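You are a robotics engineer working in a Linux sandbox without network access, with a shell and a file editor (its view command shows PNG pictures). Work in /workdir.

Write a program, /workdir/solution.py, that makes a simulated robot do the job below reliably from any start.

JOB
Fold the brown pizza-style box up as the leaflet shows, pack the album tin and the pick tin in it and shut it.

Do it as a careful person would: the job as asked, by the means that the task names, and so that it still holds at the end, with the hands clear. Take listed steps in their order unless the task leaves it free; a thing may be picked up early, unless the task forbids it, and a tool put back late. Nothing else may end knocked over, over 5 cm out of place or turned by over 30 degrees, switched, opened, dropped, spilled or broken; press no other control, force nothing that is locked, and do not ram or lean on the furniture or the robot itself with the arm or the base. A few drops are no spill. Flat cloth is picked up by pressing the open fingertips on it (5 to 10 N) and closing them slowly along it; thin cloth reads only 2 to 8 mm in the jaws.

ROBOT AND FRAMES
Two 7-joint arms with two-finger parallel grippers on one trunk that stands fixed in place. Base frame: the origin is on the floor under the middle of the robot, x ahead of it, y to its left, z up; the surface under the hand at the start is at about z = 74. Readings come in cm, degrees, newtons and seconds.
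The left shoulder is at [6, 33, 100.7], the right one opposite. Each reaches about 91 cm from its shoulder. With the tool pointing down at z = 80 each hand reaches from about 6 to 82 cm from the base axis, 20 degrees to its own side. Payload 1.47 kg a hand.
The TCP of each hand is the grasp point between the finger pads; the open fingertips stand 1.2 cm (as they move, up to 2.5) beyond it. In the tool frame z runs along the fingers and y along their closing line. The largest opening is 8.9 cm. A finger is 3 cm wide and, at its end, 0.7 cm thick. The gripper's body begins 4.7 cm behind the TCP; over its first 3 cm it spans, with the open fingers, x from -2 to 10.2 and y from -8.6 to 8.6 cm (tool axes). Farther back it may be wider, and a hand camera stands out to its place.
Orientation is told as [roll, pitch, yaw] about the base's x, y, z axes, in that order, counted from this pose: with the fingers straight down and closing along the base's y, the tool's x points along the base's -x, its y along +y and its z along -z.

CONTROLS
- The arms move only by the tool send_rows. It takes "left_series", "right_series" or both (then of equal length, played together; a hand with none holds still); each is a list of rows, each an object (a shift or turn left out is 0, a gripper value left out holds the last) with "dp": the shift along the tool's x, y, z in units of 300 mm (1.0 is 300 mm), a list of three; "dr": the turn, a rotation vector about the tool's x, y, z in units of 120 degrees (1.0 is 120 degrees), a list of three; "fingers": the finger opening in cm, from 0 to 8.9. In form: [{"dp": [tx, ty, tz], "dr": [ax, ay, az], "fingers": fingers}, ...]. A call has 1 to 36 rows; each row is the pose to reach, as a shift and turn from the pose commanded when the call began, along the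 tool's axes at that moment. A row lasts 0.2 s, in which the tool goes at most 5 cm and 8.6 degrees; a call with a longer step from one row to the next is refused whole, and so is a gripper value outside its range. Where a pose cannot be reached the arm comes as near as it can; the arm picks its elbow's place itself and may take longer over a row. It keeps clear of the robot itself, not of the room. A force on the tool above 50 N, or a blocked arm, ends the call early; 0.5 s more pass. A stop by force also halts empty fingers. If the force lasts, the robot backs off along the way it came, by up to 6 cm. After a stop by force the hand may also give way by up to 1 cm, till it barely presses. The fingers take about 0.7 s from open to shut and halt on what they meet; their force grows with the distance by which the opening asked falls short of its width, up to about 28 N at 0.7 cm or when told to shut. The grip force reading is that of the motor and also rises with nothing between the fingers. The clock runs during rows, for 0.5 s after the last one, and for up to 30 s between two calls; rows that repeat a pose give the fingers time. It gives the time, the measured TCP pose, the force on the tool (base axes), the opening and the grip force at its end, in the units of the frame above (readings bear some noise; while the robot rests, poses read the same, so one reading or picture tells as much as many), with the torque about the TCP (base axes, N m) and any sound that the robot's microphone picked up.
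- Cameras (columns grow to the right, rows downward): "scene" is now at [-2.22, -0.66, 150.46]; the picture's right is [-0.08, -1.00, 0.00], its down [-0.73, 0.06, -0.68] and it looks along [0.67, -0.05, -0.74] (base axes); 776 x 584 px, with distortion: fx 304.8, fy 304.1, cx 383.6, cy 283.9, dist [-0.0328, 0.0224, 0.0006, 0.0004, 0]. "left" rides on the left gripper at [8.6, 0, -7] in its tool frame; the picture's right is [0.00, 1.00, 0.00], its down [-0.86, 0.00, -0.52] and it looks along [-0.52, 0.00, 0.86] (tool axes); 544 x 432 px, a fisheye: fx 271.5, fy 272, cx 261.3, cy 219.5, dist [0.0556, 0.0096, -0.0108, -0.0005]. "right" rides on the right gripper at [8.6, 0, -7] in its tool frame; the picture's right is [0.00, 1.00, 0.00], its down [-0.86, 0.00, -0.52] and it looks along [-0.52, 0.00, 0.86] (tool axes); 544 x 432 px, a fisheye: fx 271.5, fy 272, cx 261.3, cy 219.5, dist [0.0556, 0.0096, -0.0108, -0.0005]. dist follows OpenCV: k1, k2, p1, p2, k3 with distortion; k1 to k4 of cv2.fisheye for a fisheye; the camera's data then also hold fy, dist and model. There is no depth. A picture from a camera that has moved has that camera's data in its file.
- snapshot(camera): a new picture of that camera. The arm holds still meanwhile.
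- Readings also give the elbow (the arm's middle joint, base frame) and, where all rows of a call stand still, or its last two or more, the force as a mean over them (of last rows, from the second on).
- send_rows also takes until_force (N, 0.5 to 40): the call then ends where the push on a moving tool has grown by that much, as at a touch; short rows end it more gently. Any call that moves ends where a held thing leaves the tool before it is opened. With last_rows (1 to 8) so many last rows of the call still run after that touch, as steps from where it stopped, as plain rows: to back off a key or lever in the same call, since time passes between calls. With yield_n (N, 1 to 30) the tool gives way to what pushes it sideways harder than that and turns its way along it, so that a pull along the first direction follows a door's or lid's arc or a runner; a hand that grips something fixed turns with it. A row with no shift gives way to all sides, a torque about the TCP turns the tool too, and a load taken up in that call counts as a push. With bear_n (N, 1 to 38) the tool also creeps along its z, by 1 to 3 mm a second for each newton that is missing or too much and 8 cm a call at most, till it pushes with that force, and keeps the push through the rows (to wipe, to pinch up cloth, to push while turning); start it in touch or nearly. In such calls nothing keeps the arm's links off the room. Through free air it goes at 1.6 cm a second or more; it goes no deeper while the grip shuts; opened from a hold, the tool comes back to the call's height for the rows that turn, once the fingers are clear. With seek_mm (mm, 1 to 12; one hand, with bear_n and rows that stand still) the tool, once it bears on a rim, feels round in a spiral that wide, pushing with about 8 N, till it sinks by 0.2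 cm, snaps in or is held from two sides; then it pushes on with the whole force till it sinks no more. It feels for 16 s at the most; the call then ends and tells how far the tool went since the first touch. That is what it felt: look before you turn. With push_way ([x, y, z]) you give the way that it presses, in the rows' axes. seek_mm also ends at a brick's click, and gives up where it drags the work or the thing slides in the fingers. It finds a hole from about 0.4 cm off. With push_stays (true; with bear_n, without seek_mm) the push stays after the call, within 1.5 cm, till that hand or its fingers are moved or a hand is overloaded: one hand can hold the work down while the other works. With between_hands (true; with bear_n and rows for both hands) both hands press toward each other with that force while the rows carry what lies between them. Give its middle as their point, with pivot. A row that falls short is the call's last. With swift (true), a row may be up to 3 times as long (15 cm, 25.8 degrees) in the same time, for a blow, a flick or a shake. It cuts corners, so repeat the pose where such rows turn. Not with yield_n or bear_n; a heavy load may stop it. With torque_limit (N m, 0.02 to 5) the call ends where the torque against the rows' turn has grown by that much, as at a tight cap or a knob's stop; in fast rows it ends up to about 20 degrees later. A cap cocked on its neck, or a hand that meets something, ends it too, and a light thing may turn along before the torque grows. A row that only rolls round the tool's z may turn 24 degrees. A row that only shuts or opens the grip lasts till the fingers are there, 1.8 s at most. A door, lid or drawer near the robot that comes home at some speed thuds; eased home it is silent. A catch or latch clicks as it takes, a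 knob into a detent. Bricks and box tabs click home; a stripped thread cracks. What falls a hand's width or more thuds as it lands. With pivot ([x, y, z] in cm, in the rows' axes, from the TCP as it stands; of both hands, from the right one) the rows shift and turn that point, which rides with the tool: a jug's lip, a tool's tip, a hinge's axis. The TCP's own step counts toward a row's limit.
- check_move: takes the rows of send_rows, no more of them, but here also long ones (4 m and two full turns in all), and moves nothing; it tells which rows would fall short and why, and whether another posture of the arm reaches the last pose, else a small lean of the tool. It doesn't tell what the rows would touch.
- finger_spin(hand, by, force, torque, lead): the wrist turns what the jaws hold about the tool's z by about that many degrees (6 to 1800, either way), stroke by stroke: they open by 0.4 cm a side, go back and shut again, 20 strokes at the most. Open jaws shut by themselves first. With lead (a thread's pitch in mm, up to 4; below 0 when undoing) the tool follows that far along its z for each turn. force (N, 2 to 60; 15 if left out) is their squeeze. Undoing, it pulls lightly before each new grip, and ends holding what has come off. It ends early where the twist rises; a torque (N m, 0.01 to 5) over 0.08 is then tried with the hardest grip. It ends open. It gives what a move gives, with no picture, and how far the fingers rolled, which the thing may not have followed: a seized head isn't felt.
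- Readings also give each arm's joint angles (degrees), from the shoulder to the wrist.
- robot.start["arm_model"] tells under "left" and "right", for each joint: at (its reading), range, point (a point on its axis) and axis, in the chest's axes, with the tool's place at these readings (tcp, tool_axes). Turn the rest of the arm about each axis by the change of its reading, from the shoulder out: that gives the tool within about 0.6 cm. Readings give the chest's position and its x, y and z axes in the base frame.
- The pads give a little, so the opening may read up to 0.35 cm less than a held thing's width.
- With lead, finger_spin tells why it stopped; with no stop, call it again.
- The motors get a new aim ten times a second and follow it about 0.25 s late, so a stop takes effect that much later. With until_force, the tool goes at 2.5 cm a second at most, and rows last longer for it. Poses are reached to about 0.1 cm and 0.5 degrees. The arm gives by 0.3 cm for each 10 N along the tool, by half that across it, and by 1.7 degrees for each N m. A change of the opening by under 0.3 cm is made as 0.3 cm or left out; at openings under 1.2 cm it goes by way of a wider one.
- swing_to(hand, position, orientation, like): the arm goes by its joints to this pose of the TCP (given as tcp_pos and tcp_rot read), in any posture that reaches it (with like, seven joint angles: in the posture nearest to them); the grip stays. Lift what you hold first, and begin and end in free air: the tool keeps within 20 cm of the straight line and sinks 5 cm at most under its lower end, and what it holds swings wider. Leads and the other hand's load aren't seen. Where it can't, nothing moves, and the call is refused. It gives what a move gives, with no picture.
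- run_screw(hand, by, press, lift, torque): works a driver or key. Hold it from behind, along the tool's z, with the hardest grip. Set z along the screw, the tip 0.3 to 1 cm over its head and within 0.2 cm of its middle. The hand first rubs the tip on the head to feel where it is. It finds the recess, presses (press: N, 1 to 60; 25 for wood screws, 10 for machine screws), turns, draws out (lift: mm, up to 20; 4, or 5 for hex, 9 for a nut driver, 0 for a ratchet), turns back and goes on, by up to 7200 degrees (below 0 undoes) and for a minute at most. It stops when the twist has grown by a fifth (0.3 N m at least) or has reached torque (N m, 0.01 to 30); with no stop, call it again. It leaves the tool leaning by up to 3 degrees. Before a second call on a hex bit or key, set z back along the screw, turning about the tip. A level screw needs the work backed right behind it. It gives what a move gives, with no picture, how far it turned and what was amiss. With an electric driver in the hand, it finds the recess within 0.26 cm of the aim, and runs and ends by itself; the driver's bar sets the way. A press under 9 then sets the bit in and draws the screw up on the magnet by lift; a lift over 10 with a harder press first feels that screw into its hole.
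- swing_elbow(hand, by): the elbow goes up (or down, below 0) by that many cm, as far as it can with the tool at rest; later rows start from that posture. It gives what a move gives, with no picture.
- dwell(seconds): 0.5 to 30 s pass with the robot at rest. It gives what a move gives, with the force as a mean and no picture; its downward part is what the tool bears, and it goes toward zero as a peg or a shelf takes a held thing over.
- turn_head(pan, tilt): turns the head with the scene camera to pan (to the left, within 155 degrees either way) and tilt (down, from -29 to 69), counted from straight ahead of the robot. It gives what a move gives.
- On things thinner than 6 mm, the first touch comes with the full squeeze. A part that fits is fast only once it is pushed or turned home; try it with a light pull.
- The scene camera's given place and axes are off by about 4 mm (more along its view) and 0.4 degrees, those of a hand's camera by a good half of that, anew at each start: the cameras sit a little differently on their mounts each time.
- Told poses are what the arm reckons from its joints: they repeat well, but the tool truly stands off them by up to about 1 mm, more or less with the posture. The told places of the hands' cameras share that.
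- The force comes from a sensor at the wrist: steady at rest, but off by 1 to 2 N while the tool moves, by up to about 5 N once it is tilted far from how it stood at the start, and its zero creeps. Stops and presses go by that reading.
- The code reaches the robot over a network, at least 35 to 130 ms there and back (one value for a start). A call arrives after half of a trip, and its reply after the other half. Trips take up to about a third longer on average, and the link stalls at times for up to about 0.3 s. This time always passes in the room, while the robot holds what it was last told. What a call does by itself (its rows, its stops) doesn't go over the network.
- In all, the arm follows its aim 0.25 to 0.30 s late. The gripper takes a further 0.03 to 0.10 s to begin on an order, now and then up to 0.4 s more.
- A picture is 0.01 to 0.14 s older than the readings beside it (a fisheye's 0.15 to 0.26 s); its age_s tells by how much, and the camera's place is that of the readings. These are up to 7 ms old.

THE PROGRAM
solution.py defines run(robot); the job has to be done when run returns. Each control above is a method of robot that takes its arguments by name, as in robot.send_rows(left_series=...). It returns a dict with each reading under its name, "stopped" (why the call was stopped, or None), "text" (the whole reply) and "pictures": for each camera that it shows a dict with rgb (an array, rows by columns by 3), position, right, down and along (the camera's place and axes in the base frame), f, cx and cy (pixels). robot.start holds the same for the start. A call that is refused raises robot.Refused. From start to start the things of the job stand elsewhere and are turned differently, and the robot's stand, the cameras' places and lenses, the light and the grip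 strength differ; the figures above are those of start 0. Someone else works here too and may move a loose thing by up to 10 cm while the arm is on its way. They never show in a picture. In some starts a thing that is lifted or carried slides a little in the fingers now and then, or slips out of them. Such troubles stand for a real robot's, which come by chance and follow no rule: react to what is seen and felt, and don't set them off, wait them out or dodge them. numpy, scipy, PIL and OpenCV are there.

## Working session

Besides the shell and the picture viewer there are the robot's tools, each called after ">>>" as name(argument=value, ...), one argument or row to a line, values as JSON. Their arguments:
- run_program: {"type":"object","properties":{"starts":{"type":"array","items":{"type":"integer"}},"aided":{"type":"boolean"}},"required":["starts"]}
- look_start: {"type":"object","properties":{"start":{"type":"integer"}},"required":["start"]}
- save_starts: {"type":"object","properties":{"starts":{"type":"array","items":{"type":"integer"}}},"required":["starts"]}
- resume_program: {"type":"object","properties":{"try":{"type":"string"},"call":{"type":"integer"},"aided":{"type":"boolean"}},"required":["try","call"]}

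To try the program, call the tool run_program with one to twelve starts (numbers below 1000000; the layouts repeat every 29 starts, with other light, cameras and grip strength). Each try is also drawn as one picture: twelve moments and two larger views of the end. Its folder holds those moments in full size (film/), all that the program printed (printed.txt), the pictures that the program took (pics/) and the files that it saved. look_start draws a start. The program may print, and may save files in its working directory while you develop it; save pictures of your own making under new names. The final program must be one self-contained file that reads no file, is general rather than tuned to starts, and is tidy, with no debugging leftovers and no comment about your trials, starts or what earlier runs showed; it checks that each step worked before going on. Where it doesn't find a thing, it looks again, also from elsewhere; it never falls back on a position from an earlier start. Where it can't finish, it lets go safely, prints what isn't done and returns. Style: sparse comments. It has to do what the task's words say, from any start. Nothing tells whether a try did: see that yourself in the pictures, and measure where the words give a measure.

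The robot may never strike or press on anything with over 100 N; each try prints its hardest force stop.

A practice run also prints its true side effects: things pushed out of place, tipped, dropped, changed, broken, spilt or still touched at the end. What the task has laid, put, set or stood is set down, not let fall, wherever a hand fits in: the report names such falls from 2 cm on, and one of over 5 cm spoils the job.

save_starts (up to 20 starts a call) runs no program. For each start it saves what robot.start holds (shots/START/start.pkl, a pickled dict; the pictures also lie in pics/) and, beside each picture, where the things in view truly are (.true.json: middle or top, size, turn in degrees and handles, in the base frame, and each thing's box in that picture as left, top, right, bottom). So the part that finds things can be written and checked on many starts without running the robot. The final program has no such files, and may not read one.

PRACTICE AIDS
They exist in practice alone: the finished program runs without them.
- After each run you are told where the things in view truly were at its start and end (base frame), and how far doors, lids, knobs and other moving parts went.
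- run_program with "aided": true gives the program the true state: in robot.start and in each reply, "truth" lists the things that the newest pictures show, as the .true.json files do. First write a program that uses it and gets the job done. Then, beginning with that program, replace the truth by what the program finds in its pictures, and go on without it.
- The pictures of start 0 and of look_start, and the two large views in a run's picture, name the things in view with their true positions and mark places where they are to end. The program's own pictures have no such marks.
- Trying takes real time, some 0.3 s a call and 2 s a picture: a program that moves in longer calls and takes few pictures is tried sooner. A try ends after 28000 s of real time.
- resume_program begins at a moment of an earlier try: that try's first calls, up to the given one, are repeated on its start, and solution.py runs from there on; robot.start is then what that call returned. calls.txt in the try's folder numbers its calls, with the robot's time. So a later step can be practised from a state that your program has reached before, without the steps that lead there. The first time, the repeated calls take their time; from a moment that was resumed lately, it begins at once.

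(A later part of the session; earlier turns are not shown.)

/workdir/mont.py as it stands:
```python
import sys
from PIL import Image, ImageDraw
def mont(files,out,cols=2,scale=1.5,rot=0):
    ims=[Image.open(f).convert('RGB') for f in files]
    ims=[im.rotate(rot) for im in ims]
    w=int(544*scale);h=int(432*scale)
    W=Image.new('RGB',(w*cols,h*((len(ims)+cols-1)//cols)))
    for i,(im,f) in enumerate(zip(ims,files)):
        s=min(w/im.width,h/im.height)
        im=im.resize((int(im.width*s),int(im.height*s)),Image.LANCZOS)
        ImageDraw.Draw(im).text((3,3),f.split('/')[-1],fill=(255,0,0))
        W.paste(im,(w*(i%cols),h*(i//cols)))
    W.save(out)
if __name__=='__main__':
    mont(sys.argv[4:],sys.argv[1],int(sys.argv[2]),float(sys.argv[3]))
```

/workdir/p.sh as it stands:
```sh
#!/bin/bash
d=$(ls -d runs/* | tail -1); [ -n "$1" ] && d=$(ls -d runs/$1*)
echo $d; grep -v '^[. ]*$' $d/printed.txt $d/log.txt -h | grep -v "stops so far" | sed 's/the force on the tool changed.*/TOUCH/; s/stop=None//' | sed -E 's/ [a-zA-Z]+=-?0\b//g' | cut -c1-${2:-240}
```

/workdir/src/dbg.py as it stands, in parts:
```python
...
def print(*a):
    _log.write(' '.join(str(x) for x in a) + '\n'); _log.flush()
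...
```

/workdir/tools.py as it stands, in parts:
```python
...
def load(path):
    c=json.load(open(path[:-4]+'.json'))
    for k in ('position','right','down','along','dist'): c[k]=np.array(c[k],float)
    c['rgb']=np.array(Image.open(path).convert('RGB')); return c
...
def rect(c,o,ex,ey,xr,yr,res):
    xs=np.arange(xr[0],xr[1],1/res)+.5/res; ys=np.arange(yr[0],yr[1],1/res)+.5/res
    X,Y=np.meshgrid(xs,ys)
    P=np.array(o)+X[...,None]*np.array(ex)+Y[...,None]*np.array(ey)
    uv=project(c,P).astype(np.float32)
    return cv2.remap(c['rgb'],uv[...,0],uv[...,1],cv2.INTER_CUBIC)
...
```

```bash
cd /workdir && for r in 022 023 024 025; do echo "== $r"; awk '/^def run/,0' runs/${r}_start0/solution.py; done; ./p.sh 025 200 | sed 's/TRUTH BOX//' | head -50
```

```text
== 022
def run(robot):
    rig = Rig(robot)
    box = locate(rig, 'left')
    hold(rig, 'left', box(-0.5, 10.0, 0.3), upright(0, 20, -90), 18)
    R = upright(-100, 40, 80)
    fold_up(rig, 'right', box(8.3, 13.2), box.v, R, 4.3, (30, 60, 90, 105, 120), wait=2, cam='scene')
    rise(rig, 'left')
    box = locate(rig, 'left')
    hold(rig, 'left', box(-1, -4, 0.3), upright(0, 15, -90))
    fold_up(rig, 'right', box(8.3, 7.7), box.v, R, 4.2, (30, 60, 80, 90), wait=2, cam='left')
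    box = locate(rig, 'left')
    last = None
    for wall, roll, da, db, oa, ob in [(50, 60, 3.8, 4.0, 1.2, 2.0), (70, 65, 3.8, 3.8, 0.15, 0.8), (88, 70, 3.5, 3.6, 0.15, 0.15), (90, 90, 3.2, 3.5, 0.15, 0.15), (90, 110, 3, 3.5, 0.15, 0.15), (90, 135, 2.8, 3.5, 0.15, 0.15), (90, 160, 2.3, 3.5, 0.15, 0.15), (90, 180, 1.9, 3.4, 0.15, 0.15)]:
        q = jaws(box, 0, on_wall(wall, da, oa), on_inner(wall, roll, db, ob))
        if last is None: travel(rig, {'right': q.shifted(-4 * q.R[:, 2])})
        last = q
        path = rig.track('right', [q], 0.7, 5); g0 = rig.aim['right'].gap
        rig.play({'right': [p.opened(g0 + (q.gap - g0) * (k + 1) / len(path)) for k, p in enumerate(path)]}); say(rig, f'roll {wall} {roll} gap {q.gap:.1f}', ['right']); angles(rig, 'left')
    rig.grip('right', 0); say(rig, 'squeezed', ['right']); angles(rig, 'left')
    rig.grip('right', 3); angles(rig, 'left')
    rise(rig, 'right', 'left'); angles(rig, 'right')
== 023
def run(robot):
    rig = Rig(robot)
    box = locate(rig, 'left')
    R = upright(-100, 40, 80)
    rig.move('right', rig.aim['right'].shifted(box.v * 4))
    fold_up(rig, 'right', box(8.3, 7.7), box.v, R, 4.0, (30, 60, 80, 90), wait=2, cam='left', clear=7.5)
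    box = locate(rig, 'left')
    def ab(a, tilt, gap): return np.r_[a, a + polar(gap, 180 - tilt)]
    steps = [ab(np.array([14.5, 1.8]), 55, 8.8), ab(np.array([10.8, 1.8]), 55, 8.8), ab(on_wall(65, 4.0, 0.15), 55, 8.8), ab(on_wall(88, 4.2, 0.15), 55, 8.8), ab(on_wall(88, 4.2, 0.15), 55, 5.8)]
    steps += [np.r_[on_wall(90, da, 0.15), on_inner(90, roll, db, 0.15)] for roll, da, db in [(70, 3.8, 3.5), (90, 3.4, 3.5), (110, 3, 3.5), (135, 2.8, 3.5), (160, 2.3, 3.5), (180, 1.9, 3.4)]]
    q = jaws(box, 0, steps[0][:2], steps[0][2:])
    rig.move('right', rig.aim['right'].shifted(box.v * 5 + Z * 2))
    travel(rig, {'right': q.shifted(box.v * 3)})
    rig.move('right', q)
    for a, b in zip(steps, steps[1:]):
        rig.play({'right': [jaws(box, 0, p[:2], p[2:]) for p in glide([a, b], 0.4)]}); say(rig, f'roll {b}', ['right']); angles(rig, 'left')
        if rig.now['stopped']: return
    rig.grip('right', 0); say(rig, 'squeezed', ['right']); angles(rig, 'left')
    rig.grip('right', 3); angles(rig, 'left')
    rise(rig, 'right', 'left'); angles(rig, 'right')
== 024
def run(robot):
    rig = Rig(robot)
    box = locate(rig, 'left')
    steps = [np.r_[on_wall(90, da, 0.15), on_inner(90, roll, db, 0.15)] for roll, da, db in [(100, 3.2, 3.5), (110, 3, 3.5), (135, 2.8, 3.5), (160, 2.3, 3.5), (170, 2.1, 3.5), (180, 1.9, 3.4)]]
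    for a, b in zip(steps, steps[1:]):
        if follow(rig, 'right', [jaws(box, 0, p[:2], p[2:]) for p in glide([a, b], 0.4)]): return
        say(rig, f'roll {b}', ['right']); angles(rig, 'left')
    rig.grip('right', 0); say(rig, 'squeezed', ['right']); angles(rig, 'left')
    rig.grip('right', 3); angles(rig, 'left')
    rise(rig, 'right', 'left'); angles(rig, 'right')
== 025
def run(robot):
    rig = Rig(robot)
    box = locate(rig, 'left')
    steps = [np.r_[on_wall(90, da, 0.15), on_inner(90, roll, db, 0.15)] for roll, da, db in [(100, 3.2, 3.5), (110, 3, 3.8), (125, 2.6, 4.1), (135, 2.2, 4.3), (145, 1.6, 4.5), (150, 1.3, 4.6), (155, 1.1, 4.6), (160, 1.0, 4.6), (170, 0.8, 4.6), (180, 0.7, 4.6)]]
    for a, b in zip(steps, steps[1:]):
        if follow(rig, 'right', [jaws(box, 0, p[:2], p[2:]) for p in glide([a, b], 0.4)]): return
        say(rig, f'roll {b}', ['right']); angles(rig, 'left')
    rig.grip('right', 0); say(rig, 'squeezed', ['right']); angles(rig, 'left')
    for k in range(3):
        rig.move('right', rig.aim['right'].shifted(Z * 0.3)); say(rig, 'up', ['right']); angles(rig, 'left')
    print(rig.now['text'][:1500])
    rig.grip('right', 3); angles(rig, 'left')
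    rise(rig, 'right', 'left'); angles(rig, 'right')
runs/025_start0
    [46.2, -11.3, 74.1] -3.0 t0 FW=91 IW=6 WT=87 lbe=82 lfe=106 ls=90 rbe=88 rfe=113 rs=90
[253.4] roll [7.85 3.15 3.5  4.69]  
     r [45.8, -17.65, 80.45] [-19.9, -0.1, 176.8] err [-0.01  0.09  0.34] F [-4.3, -2.0, 10.8] w 4.62 3.3 q [ 15   7   1 141  38  31 -14]
    [46.2, -11.3, 74.1] -3.0 t0 FW=91 IW=12 WT=85 lbe=82 lfe=106 ls=90 rbe=88 rfe=113 rs=91
[254.8] roll [7.85 2.75 3.63 3.54]  
     r [45.86, -17.2, 80.55] [-11.9, 0.0, 176.8] err [0.03 0.27 1.08] F [-11.6, -3.8, 26.0] w 4.76 17.0 q [ 19   7  -1 140  22  30   3]
    [46.2, -11.3, 74.1] -3.0 t0 FW=91 IW=18 WT=83 lbe=82 lfe=106 ls=91 rbe=88 rfe=112 rs=92
[255.9] roll [7.85 2.35 3.91 2.78]  
     r [45.88, -17.25, 80.3] [-7.0, 0.2, 176.9] err [0.05 0.18 1.35] F [-9.8, -5.1, 27.3] w 4.35 12.5 q [ 22   8  -2 139  13  31  12]
    [46.2, -11.3, 74.1] -3.0 t0 FW=91 IW=57 WT=59 lbe=82 lfe=105 ls=91 rbe=88 rfe=108 rs=92
follow stopped in row 2 (right hand): the held thing left the tool; the commanded pose is now the measured one
[258.1] roll [7.85 1.75 4.33 2.06]  
     r [45.84, -17.64, 78.38] [-4.9, 0.0, 176.5] err [ 0.02 -0.05  0.04] F [1.1, -2.4, -0.2] w 3.47 1.8 q [ 23  10  -3 139  11  28  14]
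    [46.2, -11.3, 74.1] -3.0 t0 FW=89 IW=50 WT=93 lbe=82 ls=90 rbe=88 rfe=90 rs=90
[259.4] roll [7.85 1.45 4.59 1.72]  
     r [45.85, -17.74, 78.23] [-4.8, 0.1, 176.6] err [ 0.03 -0.02  0.19] F [-0.1, -2.8, 3.9] w 3.23 2.4 q [ 23  11  -3 140  11  28  14]
    [46.2, -11.3, 74.1] -3.0 t0 FW=89 IW=52 WT=94 lbe=82 ls=90 rbe=88 rfe=90 rs=90
[260.8] roll [7.85 1.25 4.94 1.5 ]  
     r [45.88, -17.91, 78.07] [-4.8, 0.1, 176.6] err [ 0.08 -0.02  0.23] F [0.0, -2.7, 4.3] w 2.96 2.0 q [ 23  11  -3 140  11  28  14]
    [46.2, -11.3, 74.1] -3.0 t0 FW=89 IW=55 WT=96 lbe=82 ls=90 rbe=88 rfe=90 rs=90
[262.1] roll [7.85 1.15 5.3  1.3 ]  
     r [45.85, -18.0, 77.92] [-3.4, 0.2, 176.6] err [0.05 0.01 0.2 ] F [-0.7, -3.9, 4.7] w 2.55 3.6 q [ 24  11  -4 139   8  28  16]
    [46.2, -11.3, 74.1] -3.0 t0 FW=89 IW=60 WT=97 lbe=82 ls=90 rbe=88 rfe=90 rs=90
[263.8] roll [7.85 0.95 6.06 1.01]  
     r [45.88, -18.09, 77.92] [-2.3, 0.3, 176.6] err [0.1  0.23 0.41] F [-2.6, -0.6, 7.9] w 2.31 16.5 q [ 25  11  -5 139   6  28  18]
    [46.2, -11.3, 74.1] -3.0 t0 FW=89 IW=65 WT=96 lbe=82 ls=90 rbe=88 rfe=90 rs=90
[264.9] roll [7.85 0.85 6.85 0.85]  
     r [45.91, -18.08, 77.94] [-1.3, 0.3, 176.8] err [0.15 0.56 0.57] F [-1.5, 5.2, 7.6] w 2.31 27.5 q [ 25  12  -5 139   4  29  20]
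    [46.2, -11.3, 74.1] -3.0 t0 FW=89 IW=65 WT=95 lbe=82 ls=90 rbe=88 rfe=90 rs=90
[265.7] squeezed  
     r [45.92, -18.1, 77.94] [-1.3, 0.3, 176.8] err [0.16 0.54 0.57] F [-1.4, 4.8, 7.8] w 2.31 26.4 q [ 25  12  -5 139   4  29  20]
    [46.2, -11.3, 74.1] -3.0 t0 FW=89 IW=66 WT=95 lbe=82 ls=90 rbe=88 rfe=90 rs=90
[266.5] up  
     r [45.91, -18.12, 77.94] [-1.2, 0.3, 176.8] err [0.15 0.52 0.27] F [2.0, 4.4, 2.3] w 2.28 26.4 q [ 26  12  -5 139   4  29  20]
    [46.2, -11.3, 74.1] -3.0 t0 FW=89 IW=66 WT=94 lbe=82 ls=90 rbe=88 rfe=90 rs=90
[267.3] up  
     r [45.81, -18.23, 77.99] [-1.0, 0.3, 176.6] err [0.05 0.41 0.02] F [2.6, 4.5, -0.1] w 2.28 25.7 q [ 26  11  -5 139   4  29  21]
    [46.2, -11.4, 74.2] -3.0 t0 FW=89 IW=67 WT=94 lbe=82 ls=90 rbe=88 rfe=90 rs=90
[268.4] up  
     r [45.77, -18.37, 78.21] [-0.7, 0.2, 176.5] err [ 0.01  0.27 -0.06] F [1.4, 3.4, -0.1] w 2.07 26.0 q [ 26  11  -6 139   3  30  21]
    [46.1, -11.5, 74.3] -3.0 t1 BW=1 FW=89 IW=78 WT=86 lbe=82 ls=90 rbe=88 rfe=90 rs=90
clock: 268.4
left_tcp_pos: [47.33, -6.93, 76.75]
left_tcp_rot: [15.8, 0.4, 179.7]
left_wrist_force: [-1.2, -1.6, 14.0]
left_still pressing with: 15
left_wrist_torque: [-0.17, 0.02, 0.02]
left_width: 0.0
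left_finger_force: 22.5
```

```bash
cd /workdir && cat > t1.py <<'E'
from tools import *
ims=[]
for s in range(29):
    c=load(f'shots/{s}/pics/000_scene.png')
    im=rect(c,[100,70,74],[0,-1,0],[-1,0,0],(0,150),(0,85),2.4)
    for x in (30,40): cv2.line(im,(0,int((100-x)*2.4)),(12,int((100-x)*2.4)),(255,0,0),1)
    cv2.line(im,(168,195),(168,204),(255,0,0),1)
    cv2.putText(im,str(s),(3,14),0,.5,(255,0,0),2); ims.append(im)
ims.append(ims[0]*0)
Image.fromarray(np.vstack([np.hstack(ims[i:i+5]) for i in range(0,30,5)])).save('v.png')
E
python3 t1.py; python3 -c "
import json
print({tuple(t['size']) for s in range(29) for t in (lambda T:T['things'] if isinstance(T,dict) else T)(json.load(open(f'shots/{s}/pics/000_scene.true.json'))) if t['name'] in ('album tin','pick tin','brown pizza-style box')})
print({t['centre'][2] for s in range(29) for t in (lambda T:T['things'] if isinstance(T,dict) else T)(json.load(open(f'shots/{s}/pics/000_scene.true.json'))) if t['name'] in ('album tin','pick tin','brown pizza-style box')})"
```

```text
{(9.4, 5.4, 1.8), (6.0, 4.4, 1.6), (18.3, 15.3, 0.3)}
{74.1, 74.9, 74.8}
```

View /workdir/v.png

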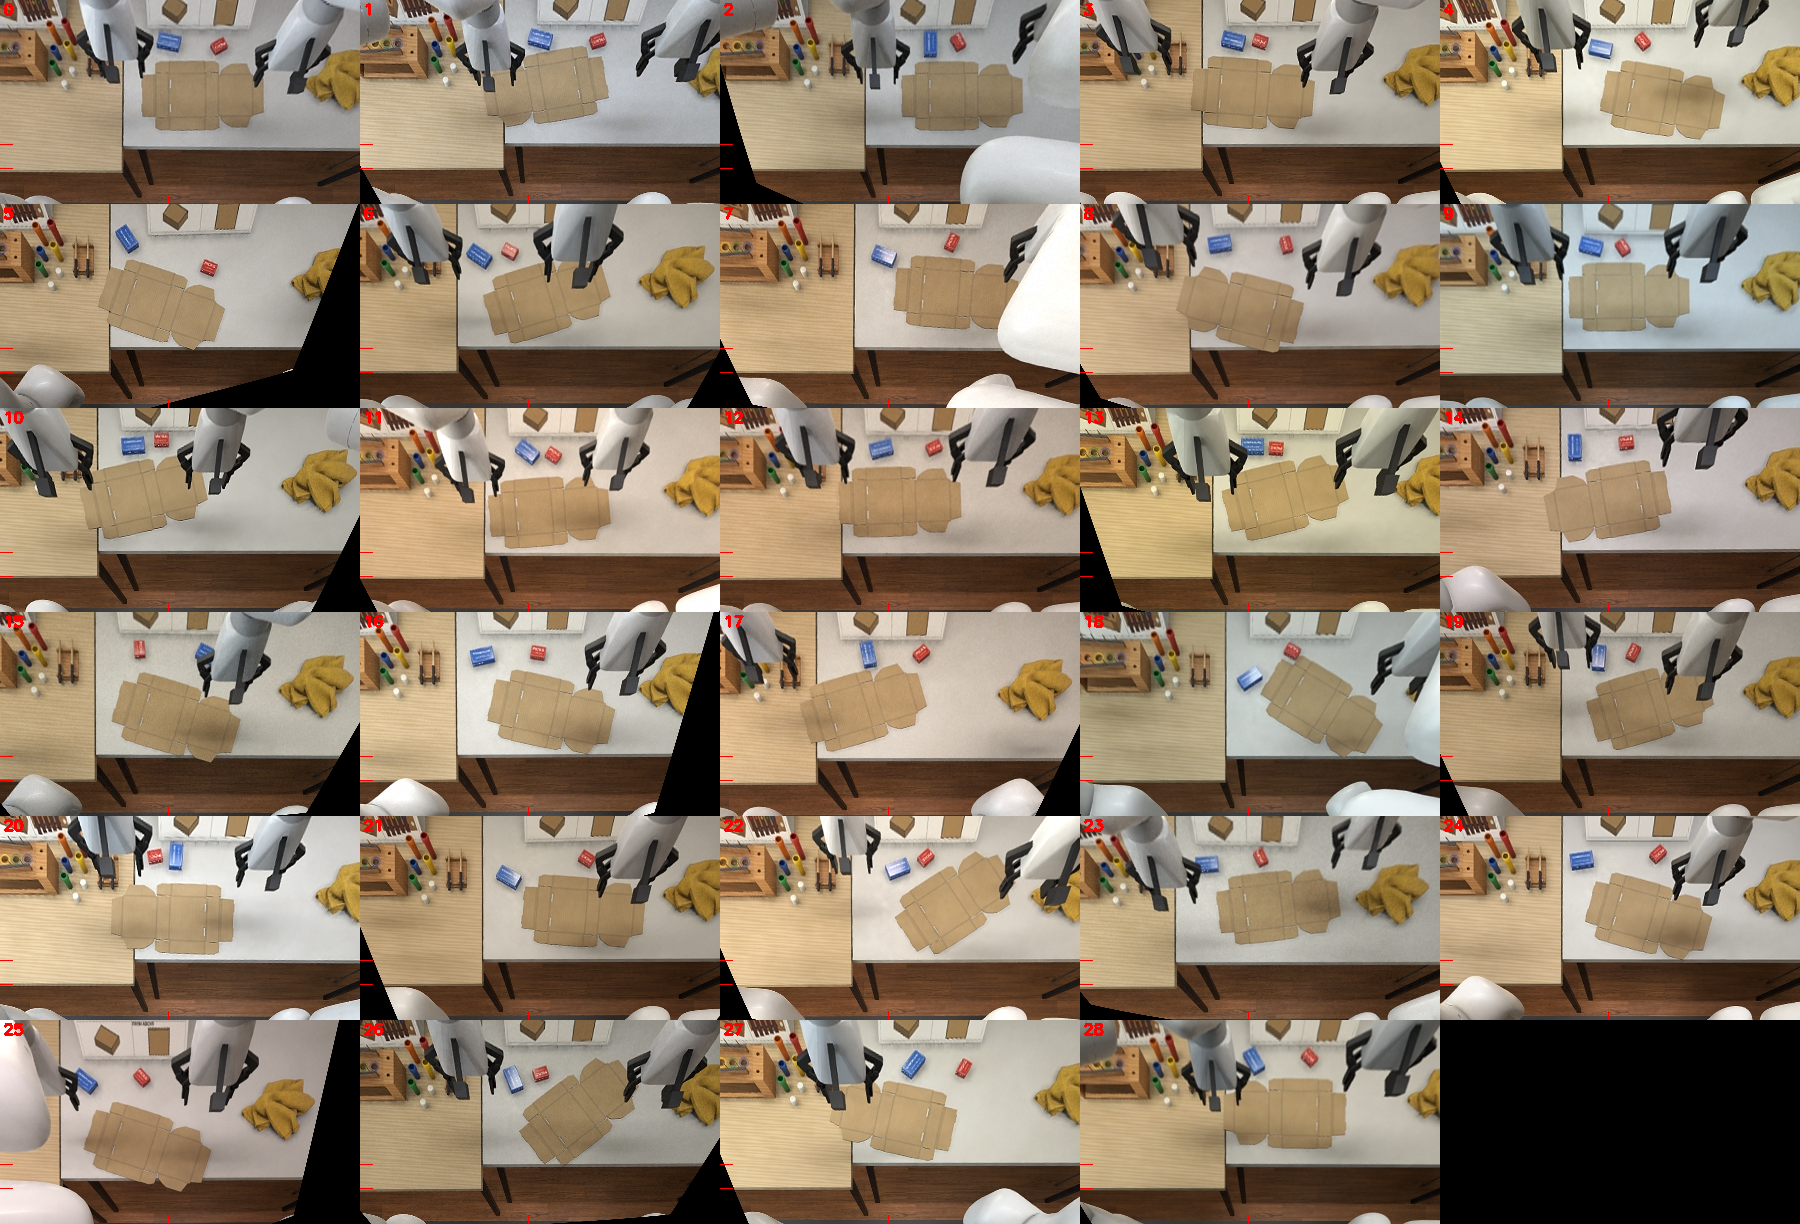

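```bash
cd /workdir && ls runs/040_start0/pics | head -8; ls runs/018_start0/pics | tail -8; ls runs/037_start0/pics | head -20; python3 mont.py v.png 2 1.5 $(ls runs/018_start0/pics/*.png | tail -1) $(ls runs/040_start0/pics/*left.png | head -1) $(ls runs/037_start0/pics/*left.png | sed -n 3p) $(ls runs/040_start0/pics/*.png | tail -1)
```

```text
352_left.json
352_left.png
358_left.json
358_left.png
361_left.json
361_left.png
363_left.json
363_left.png
094_right.json
094_right.png
106_left.json
106_left.png
113_left.json
113_left.png
117_right.json
117_right.png
351_left.json
351_left.png
353_scene.json
353_scene.png
358_left.json
358_left.png
368_left.json
368_left.png
370_scene.json
370_scene.png
376_right.json
376_right.png
386_right.json
386_right.png
389_scene.json
389_scene.png
394_left.json
394_left.png
396_left.json
396_left.png
```

View /workdir/v.png

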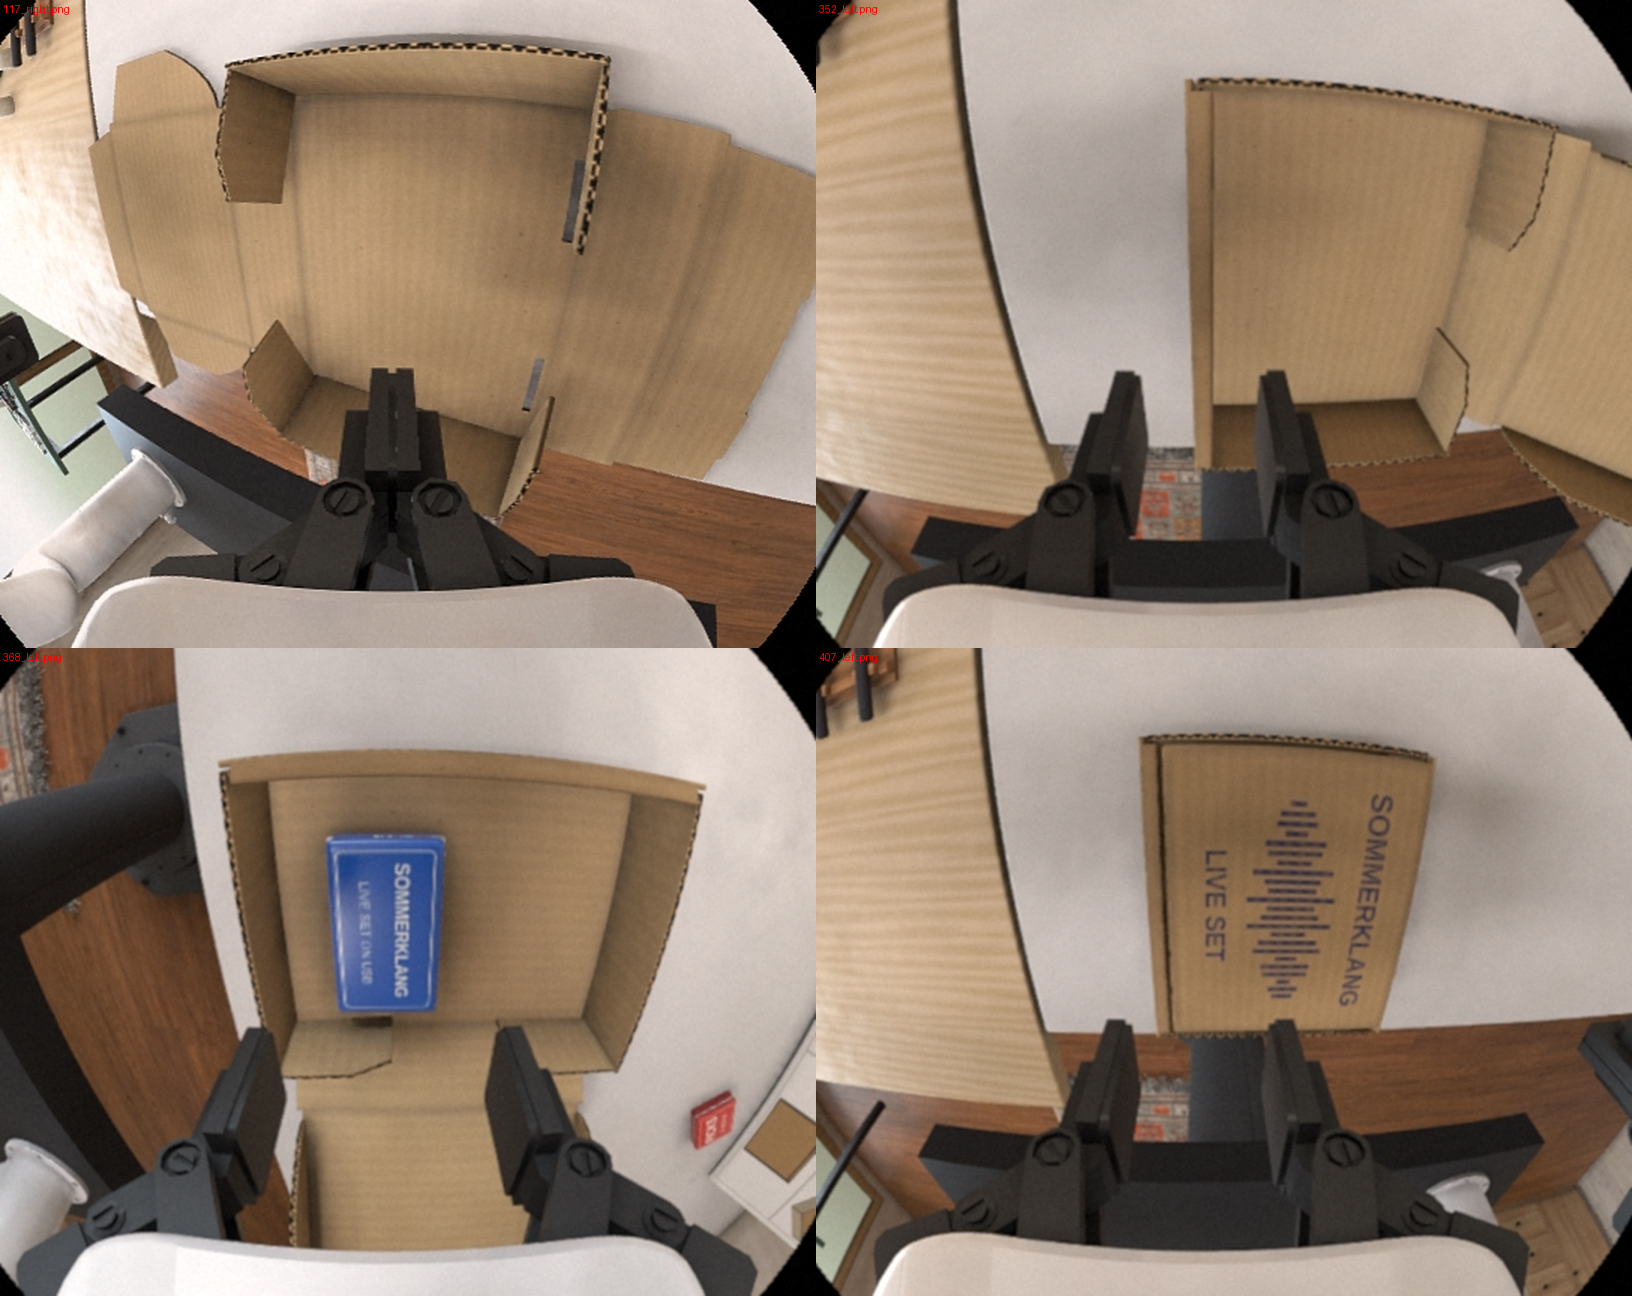

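```bash
cd /workdir && for r in 019 028; do echo "== $r"; awk '/^def run/,0' runs/${r}_start0/solution.py; done; ./p.sh 028 170 | sed 's/TRUTH BOX//; s/ FW=90//; s/ IW=[0-9]*//; s/ WT=[0-9]*//' | head -60; ./p.sh 036 170 | head -12
```

```text
== 019
def run(robot):
    rig = Rig(robot)
    edge = 39.5
    box = locate(rig, 'right')
    travel(rig, {'right': Pose([48, -42, 90], upright(0))})
    carry(rig, 'left', box, Frame(edge + 6.5, -11, 177), 1, wrap(177 - box.yaw))
    travel(rig, {'left': Pose([48, -5, 90], upright(0))})
    box = locate(rig, 'left')
    hold(rig, 'left', box(-1, -4, 0.3), upright(0, 25, -90))
    R = upright(0, 40, box.yaw - 90)
    tip = lambda u, p: at(box(u, *p), R, TIP, 0.0)
    travel(rig, {'right': tip(8.3, (21, 2))})
    rig.move('right', tip(8.3, (21, -1.2)), tip(8.3, (17, -1.2))); say(rig, 'under', ['right'])
    for u, wall, roll in [(8.3, 0, 0), (7, 15, 14), (4, 30, 27), (1, 45, 38), (0, 60, 47), (0, 75, 53), (0, 90, 57), (0, 100, 65), (0, 105, 85)]:
        rig.move('right', tip(u, on_inner(wall, roll, 3.3, 0.3)), step=1); print(wall, roll, rig.force('right'), rig.now['stopped'] or ''); angles(rig, 'right')
    robot.dwell(seconds=3)
    rig.move('right', *[tip(0, on_inner(w, r, 3.3, 0.6)) for w, r in [(90, 65), (75, 53), (60, 45), (45, 30)]], step=1.5); angles(rig, 'right')
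    rig.move('right', rig.aim['right'].shifted(box.v * 3 + Z * 3)); angles(rig, 'right')
== 028
def run(robot):
    rig = Rig(robot)
    edge = 39.5
    rise(rig, 'right', 'left')
    box = locate(rig, 'right')
    travel(rig, {'left': Pose([50, 25, 92], upright(0)), 'right': Pose([40, -5, 90], upright(0, 40, 0))})
    hold(rig, 'left', box(-2, -22, 0.3), upright(0, 20, -90))
    fold_up(rig, 'right', box(8.7, -19.5), box.u, upright(0, 40, 0), 3.4, (90, 130, 150, 160, 170), wait=0.5)
    rise(rig, 'left', 'right')
    box = locate(rig, 'right')
    travel(rig, {'left': Pose([50, 45, 95], upright(0))})
    carry(rig, 'right', box, Frame(edge + 6, 10, 0), 1, 180)
    box = locate(rig, 'right')
    travel(rig, {'left': Pose([40, 5, 90], upright(0, 40, 0)), 'right': Pose([50, -25, 92], upright(0))})
    hold(rig, 'right', box(2, -22, 0.3), upright(0, 20, 90))
    fold_up(rig, 'left', box(-8.7, -19.5), -box.u, upright(0, 40, 0), 3.4, (150,), wait=6)
    rise(rig, 'left', 'right')
    box = locate(rig, 'right')
runs/028_start0
    [46.0, -11.3, 74.1] -4.0 t0 lbe=82 ls=89 rbe=88 rfe=90 rs=89
[289.8] hold  
     l [49.35, 11.31, 76.65] [20.2, 0.3, 179.9] err [ 0.04 -0.07 -0.55] F [-4.0, 2.6, 14.8] w 0.0 22.8 q [-43  44  61 130 -40  27  44]
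[293.3] under  
     r [32.33, 8.86, 73.07] [0.3, 39.8, -179.8] err [-0.06 -0.03 -0.06] F [0.3, -0.7, 0.4] w 0.0 20.2 q [ 38  34  32 126 -90  52 141]
90 [-3.8 -0.6  0.8] 
    [46.3, -11.4, 74.2] -4.0 t0 lbe=82 lfe=90 llw=78 ls=89 rbe=88 rs=89
130 [-2.3 -1.1  3.4] 
    [46.3, -11.4, 74.1] -4.0 t0 lbe=82 lfe=90 llw=120 ls=89 rbe=88 rs=89
150 [-1.6 -1.1  5.2] 
    [46.3, -11.4, 74.2] -4.0 t0 lbe=82 lfe=90 llw=140 ls=89 rbe=88 rs=89
160 [-7.3 -6.3 16.7] 
    [46.3, -11.4, 74.2] -4.0 t0 lbe=82 lfe=90 llw=141 ls=89 rbe=88 rs=89
[300.2] top  
     r [38.59, 8.64, 77.17] [0.1, 40.1, -179.9] err [-0.33  0.14  0.78] F [-7.3, -6.3, 16.7] w 0.0 21.8 q [ 32  29  30 124 -88  47 131]
    [46.3, -11.4, 74.2] -4.0 t0 lbe=82 lfe=90 llw=78 ls=89 rbe=88 rs=89
    [46.2, -11.4, 74.2] -4.0 t0 lbe=82 llw=78 ls=89 rbe=88 rs=89
[314.4] pinched  
     r [37.25, -6.82, 78.63] [-0.1, 0.0, 86.5] err [-0.01  0.04 -0.02] F [0.6, -1.0, 0.7] w 0.27 25.0 q [ 16   9  23 142  -7  30 139]
[322.1] carried  
     r [54.41, 5.59, 78.63] [-0.3, 0.2, -93.4] err [-0.03  0.13 -0.02] F [0.8, -1.0, 1.0] w 0.27 24.6 q [ 10  48  37  88 -32  56 -30]
    [45.4, 10.4, 74.1] 177.0 t0 lbe=82 lfe=90 llw=78 ls=89 rbe=88 rfe=90 rs=89
[331.2] hold  
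     r [46.17, -12.47, 76.58] [-20.0, 0.2, -179.6] err [ 0.09  0.05 -0.62] F [-4.5, -1.5, 15.0] w 0.0 22.1 q [-13  19  35 138  24  20  -3]
[333.4] SHORT  
     l [25.38, -8.22, 78.18] [0.0, 39.9, -180.0] err [-0.08 -0.12  0.25] F [0.1, -0.5, -0.9] w 0.0 22.8 q [-72 -20 149 135 -60  34 131]
[335.7] under  
     l [29.45, -8.22, 73.12] [-0.1, 39.7, 179.9] err [-0.    0.12 -0.01] F [0.0, -0.5, -0.9] w 0.0 23.0 q [-77 -32 147 131 -65  24 136]
150 [-3.8  2.1  5.8] 
    [45.8, 10.4, 74.2] 177.0 t0 lbe=82 llw=78 ls=89 rbe=88 rfe=90 rlw=140 rs=89
[339.9] top  
     l [35.77, -8.73, 77.29] [0.3, 39.9, -179.8] err [ 0.06 -0.01  0.38] F [-3.8, 2.1, 5.8] w 0.0 21.6 q [-83 -28 145 128 -63  23 125]
    [45.8, 10.4, 74.2] 177.0 t0 lbe=82 llw=78 ls=89 rbe=88 rfe=90 rlw=82 rs=89
    [45.8, 10.3, 74.2] 177.0 t0 lbe=82 llw=78 ls=89 rbe=88 rfe=90 rlw=82 rs=89
runs/036_start0
   TRUTH BOX [45.8, 10.3, 74.2] 177.0 t0 IW=99 WT=80 lbe=82 llw=78 ls=89 rbe=88 rfe=90 rlw=82 rs=89
[363.4] hold  
     l [44.83, -7.94, 76.63] [20.4, 0.3, -179.9] err [ 0.17 -0.11 -0.57] F [-5.2, 4.5, 15.9] w 0.0 22.5 q [ 31  30  14 119  25  19  20]
[366.5] under  
     r [37.57, -22.42, 73.16] [0.4, -39.9, 79.8] err [-0.07  0.13  0.03] F [0.7, -1.3, 0.2] w 0.0 22.6 q [-25  14  26 154  82  33  23]
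92 [ 0.6 -4.1 -1.1] 
   TRUTH BOX [46.0, 10.2, 74.2] 177.0 t0 FLAP=96 FW=90 IW=99 WT=80 lbe=82 llw=78 ls=89 rbe=88 rlw=82 rs=89
[369.6] top  
     r [37.8, -19.2, 78.5] [0.2, -39.8, 79.8] err [-0.04 -0.01  0.01] F [0.6, -4.1, -1.1] w 0.0 23.0 q [-21   0  29 157  79  38  37]
   TRUTH BOX [46.0, 10.2, 74.2] 177.0 t0 FLAP=50 FW=90 IW=99 WT=80 lbe=82 llw=78 ls=89 rbe=88 rlw=82 rs=89
   TRUTH BOX [45.9, 10.2, 74.2] 177.0 t0 FLAP=50 FW=90 IW=99 WT=80 lbe=82 llw=78 ls=89 rbe=88 rlw=82 rs=89
```

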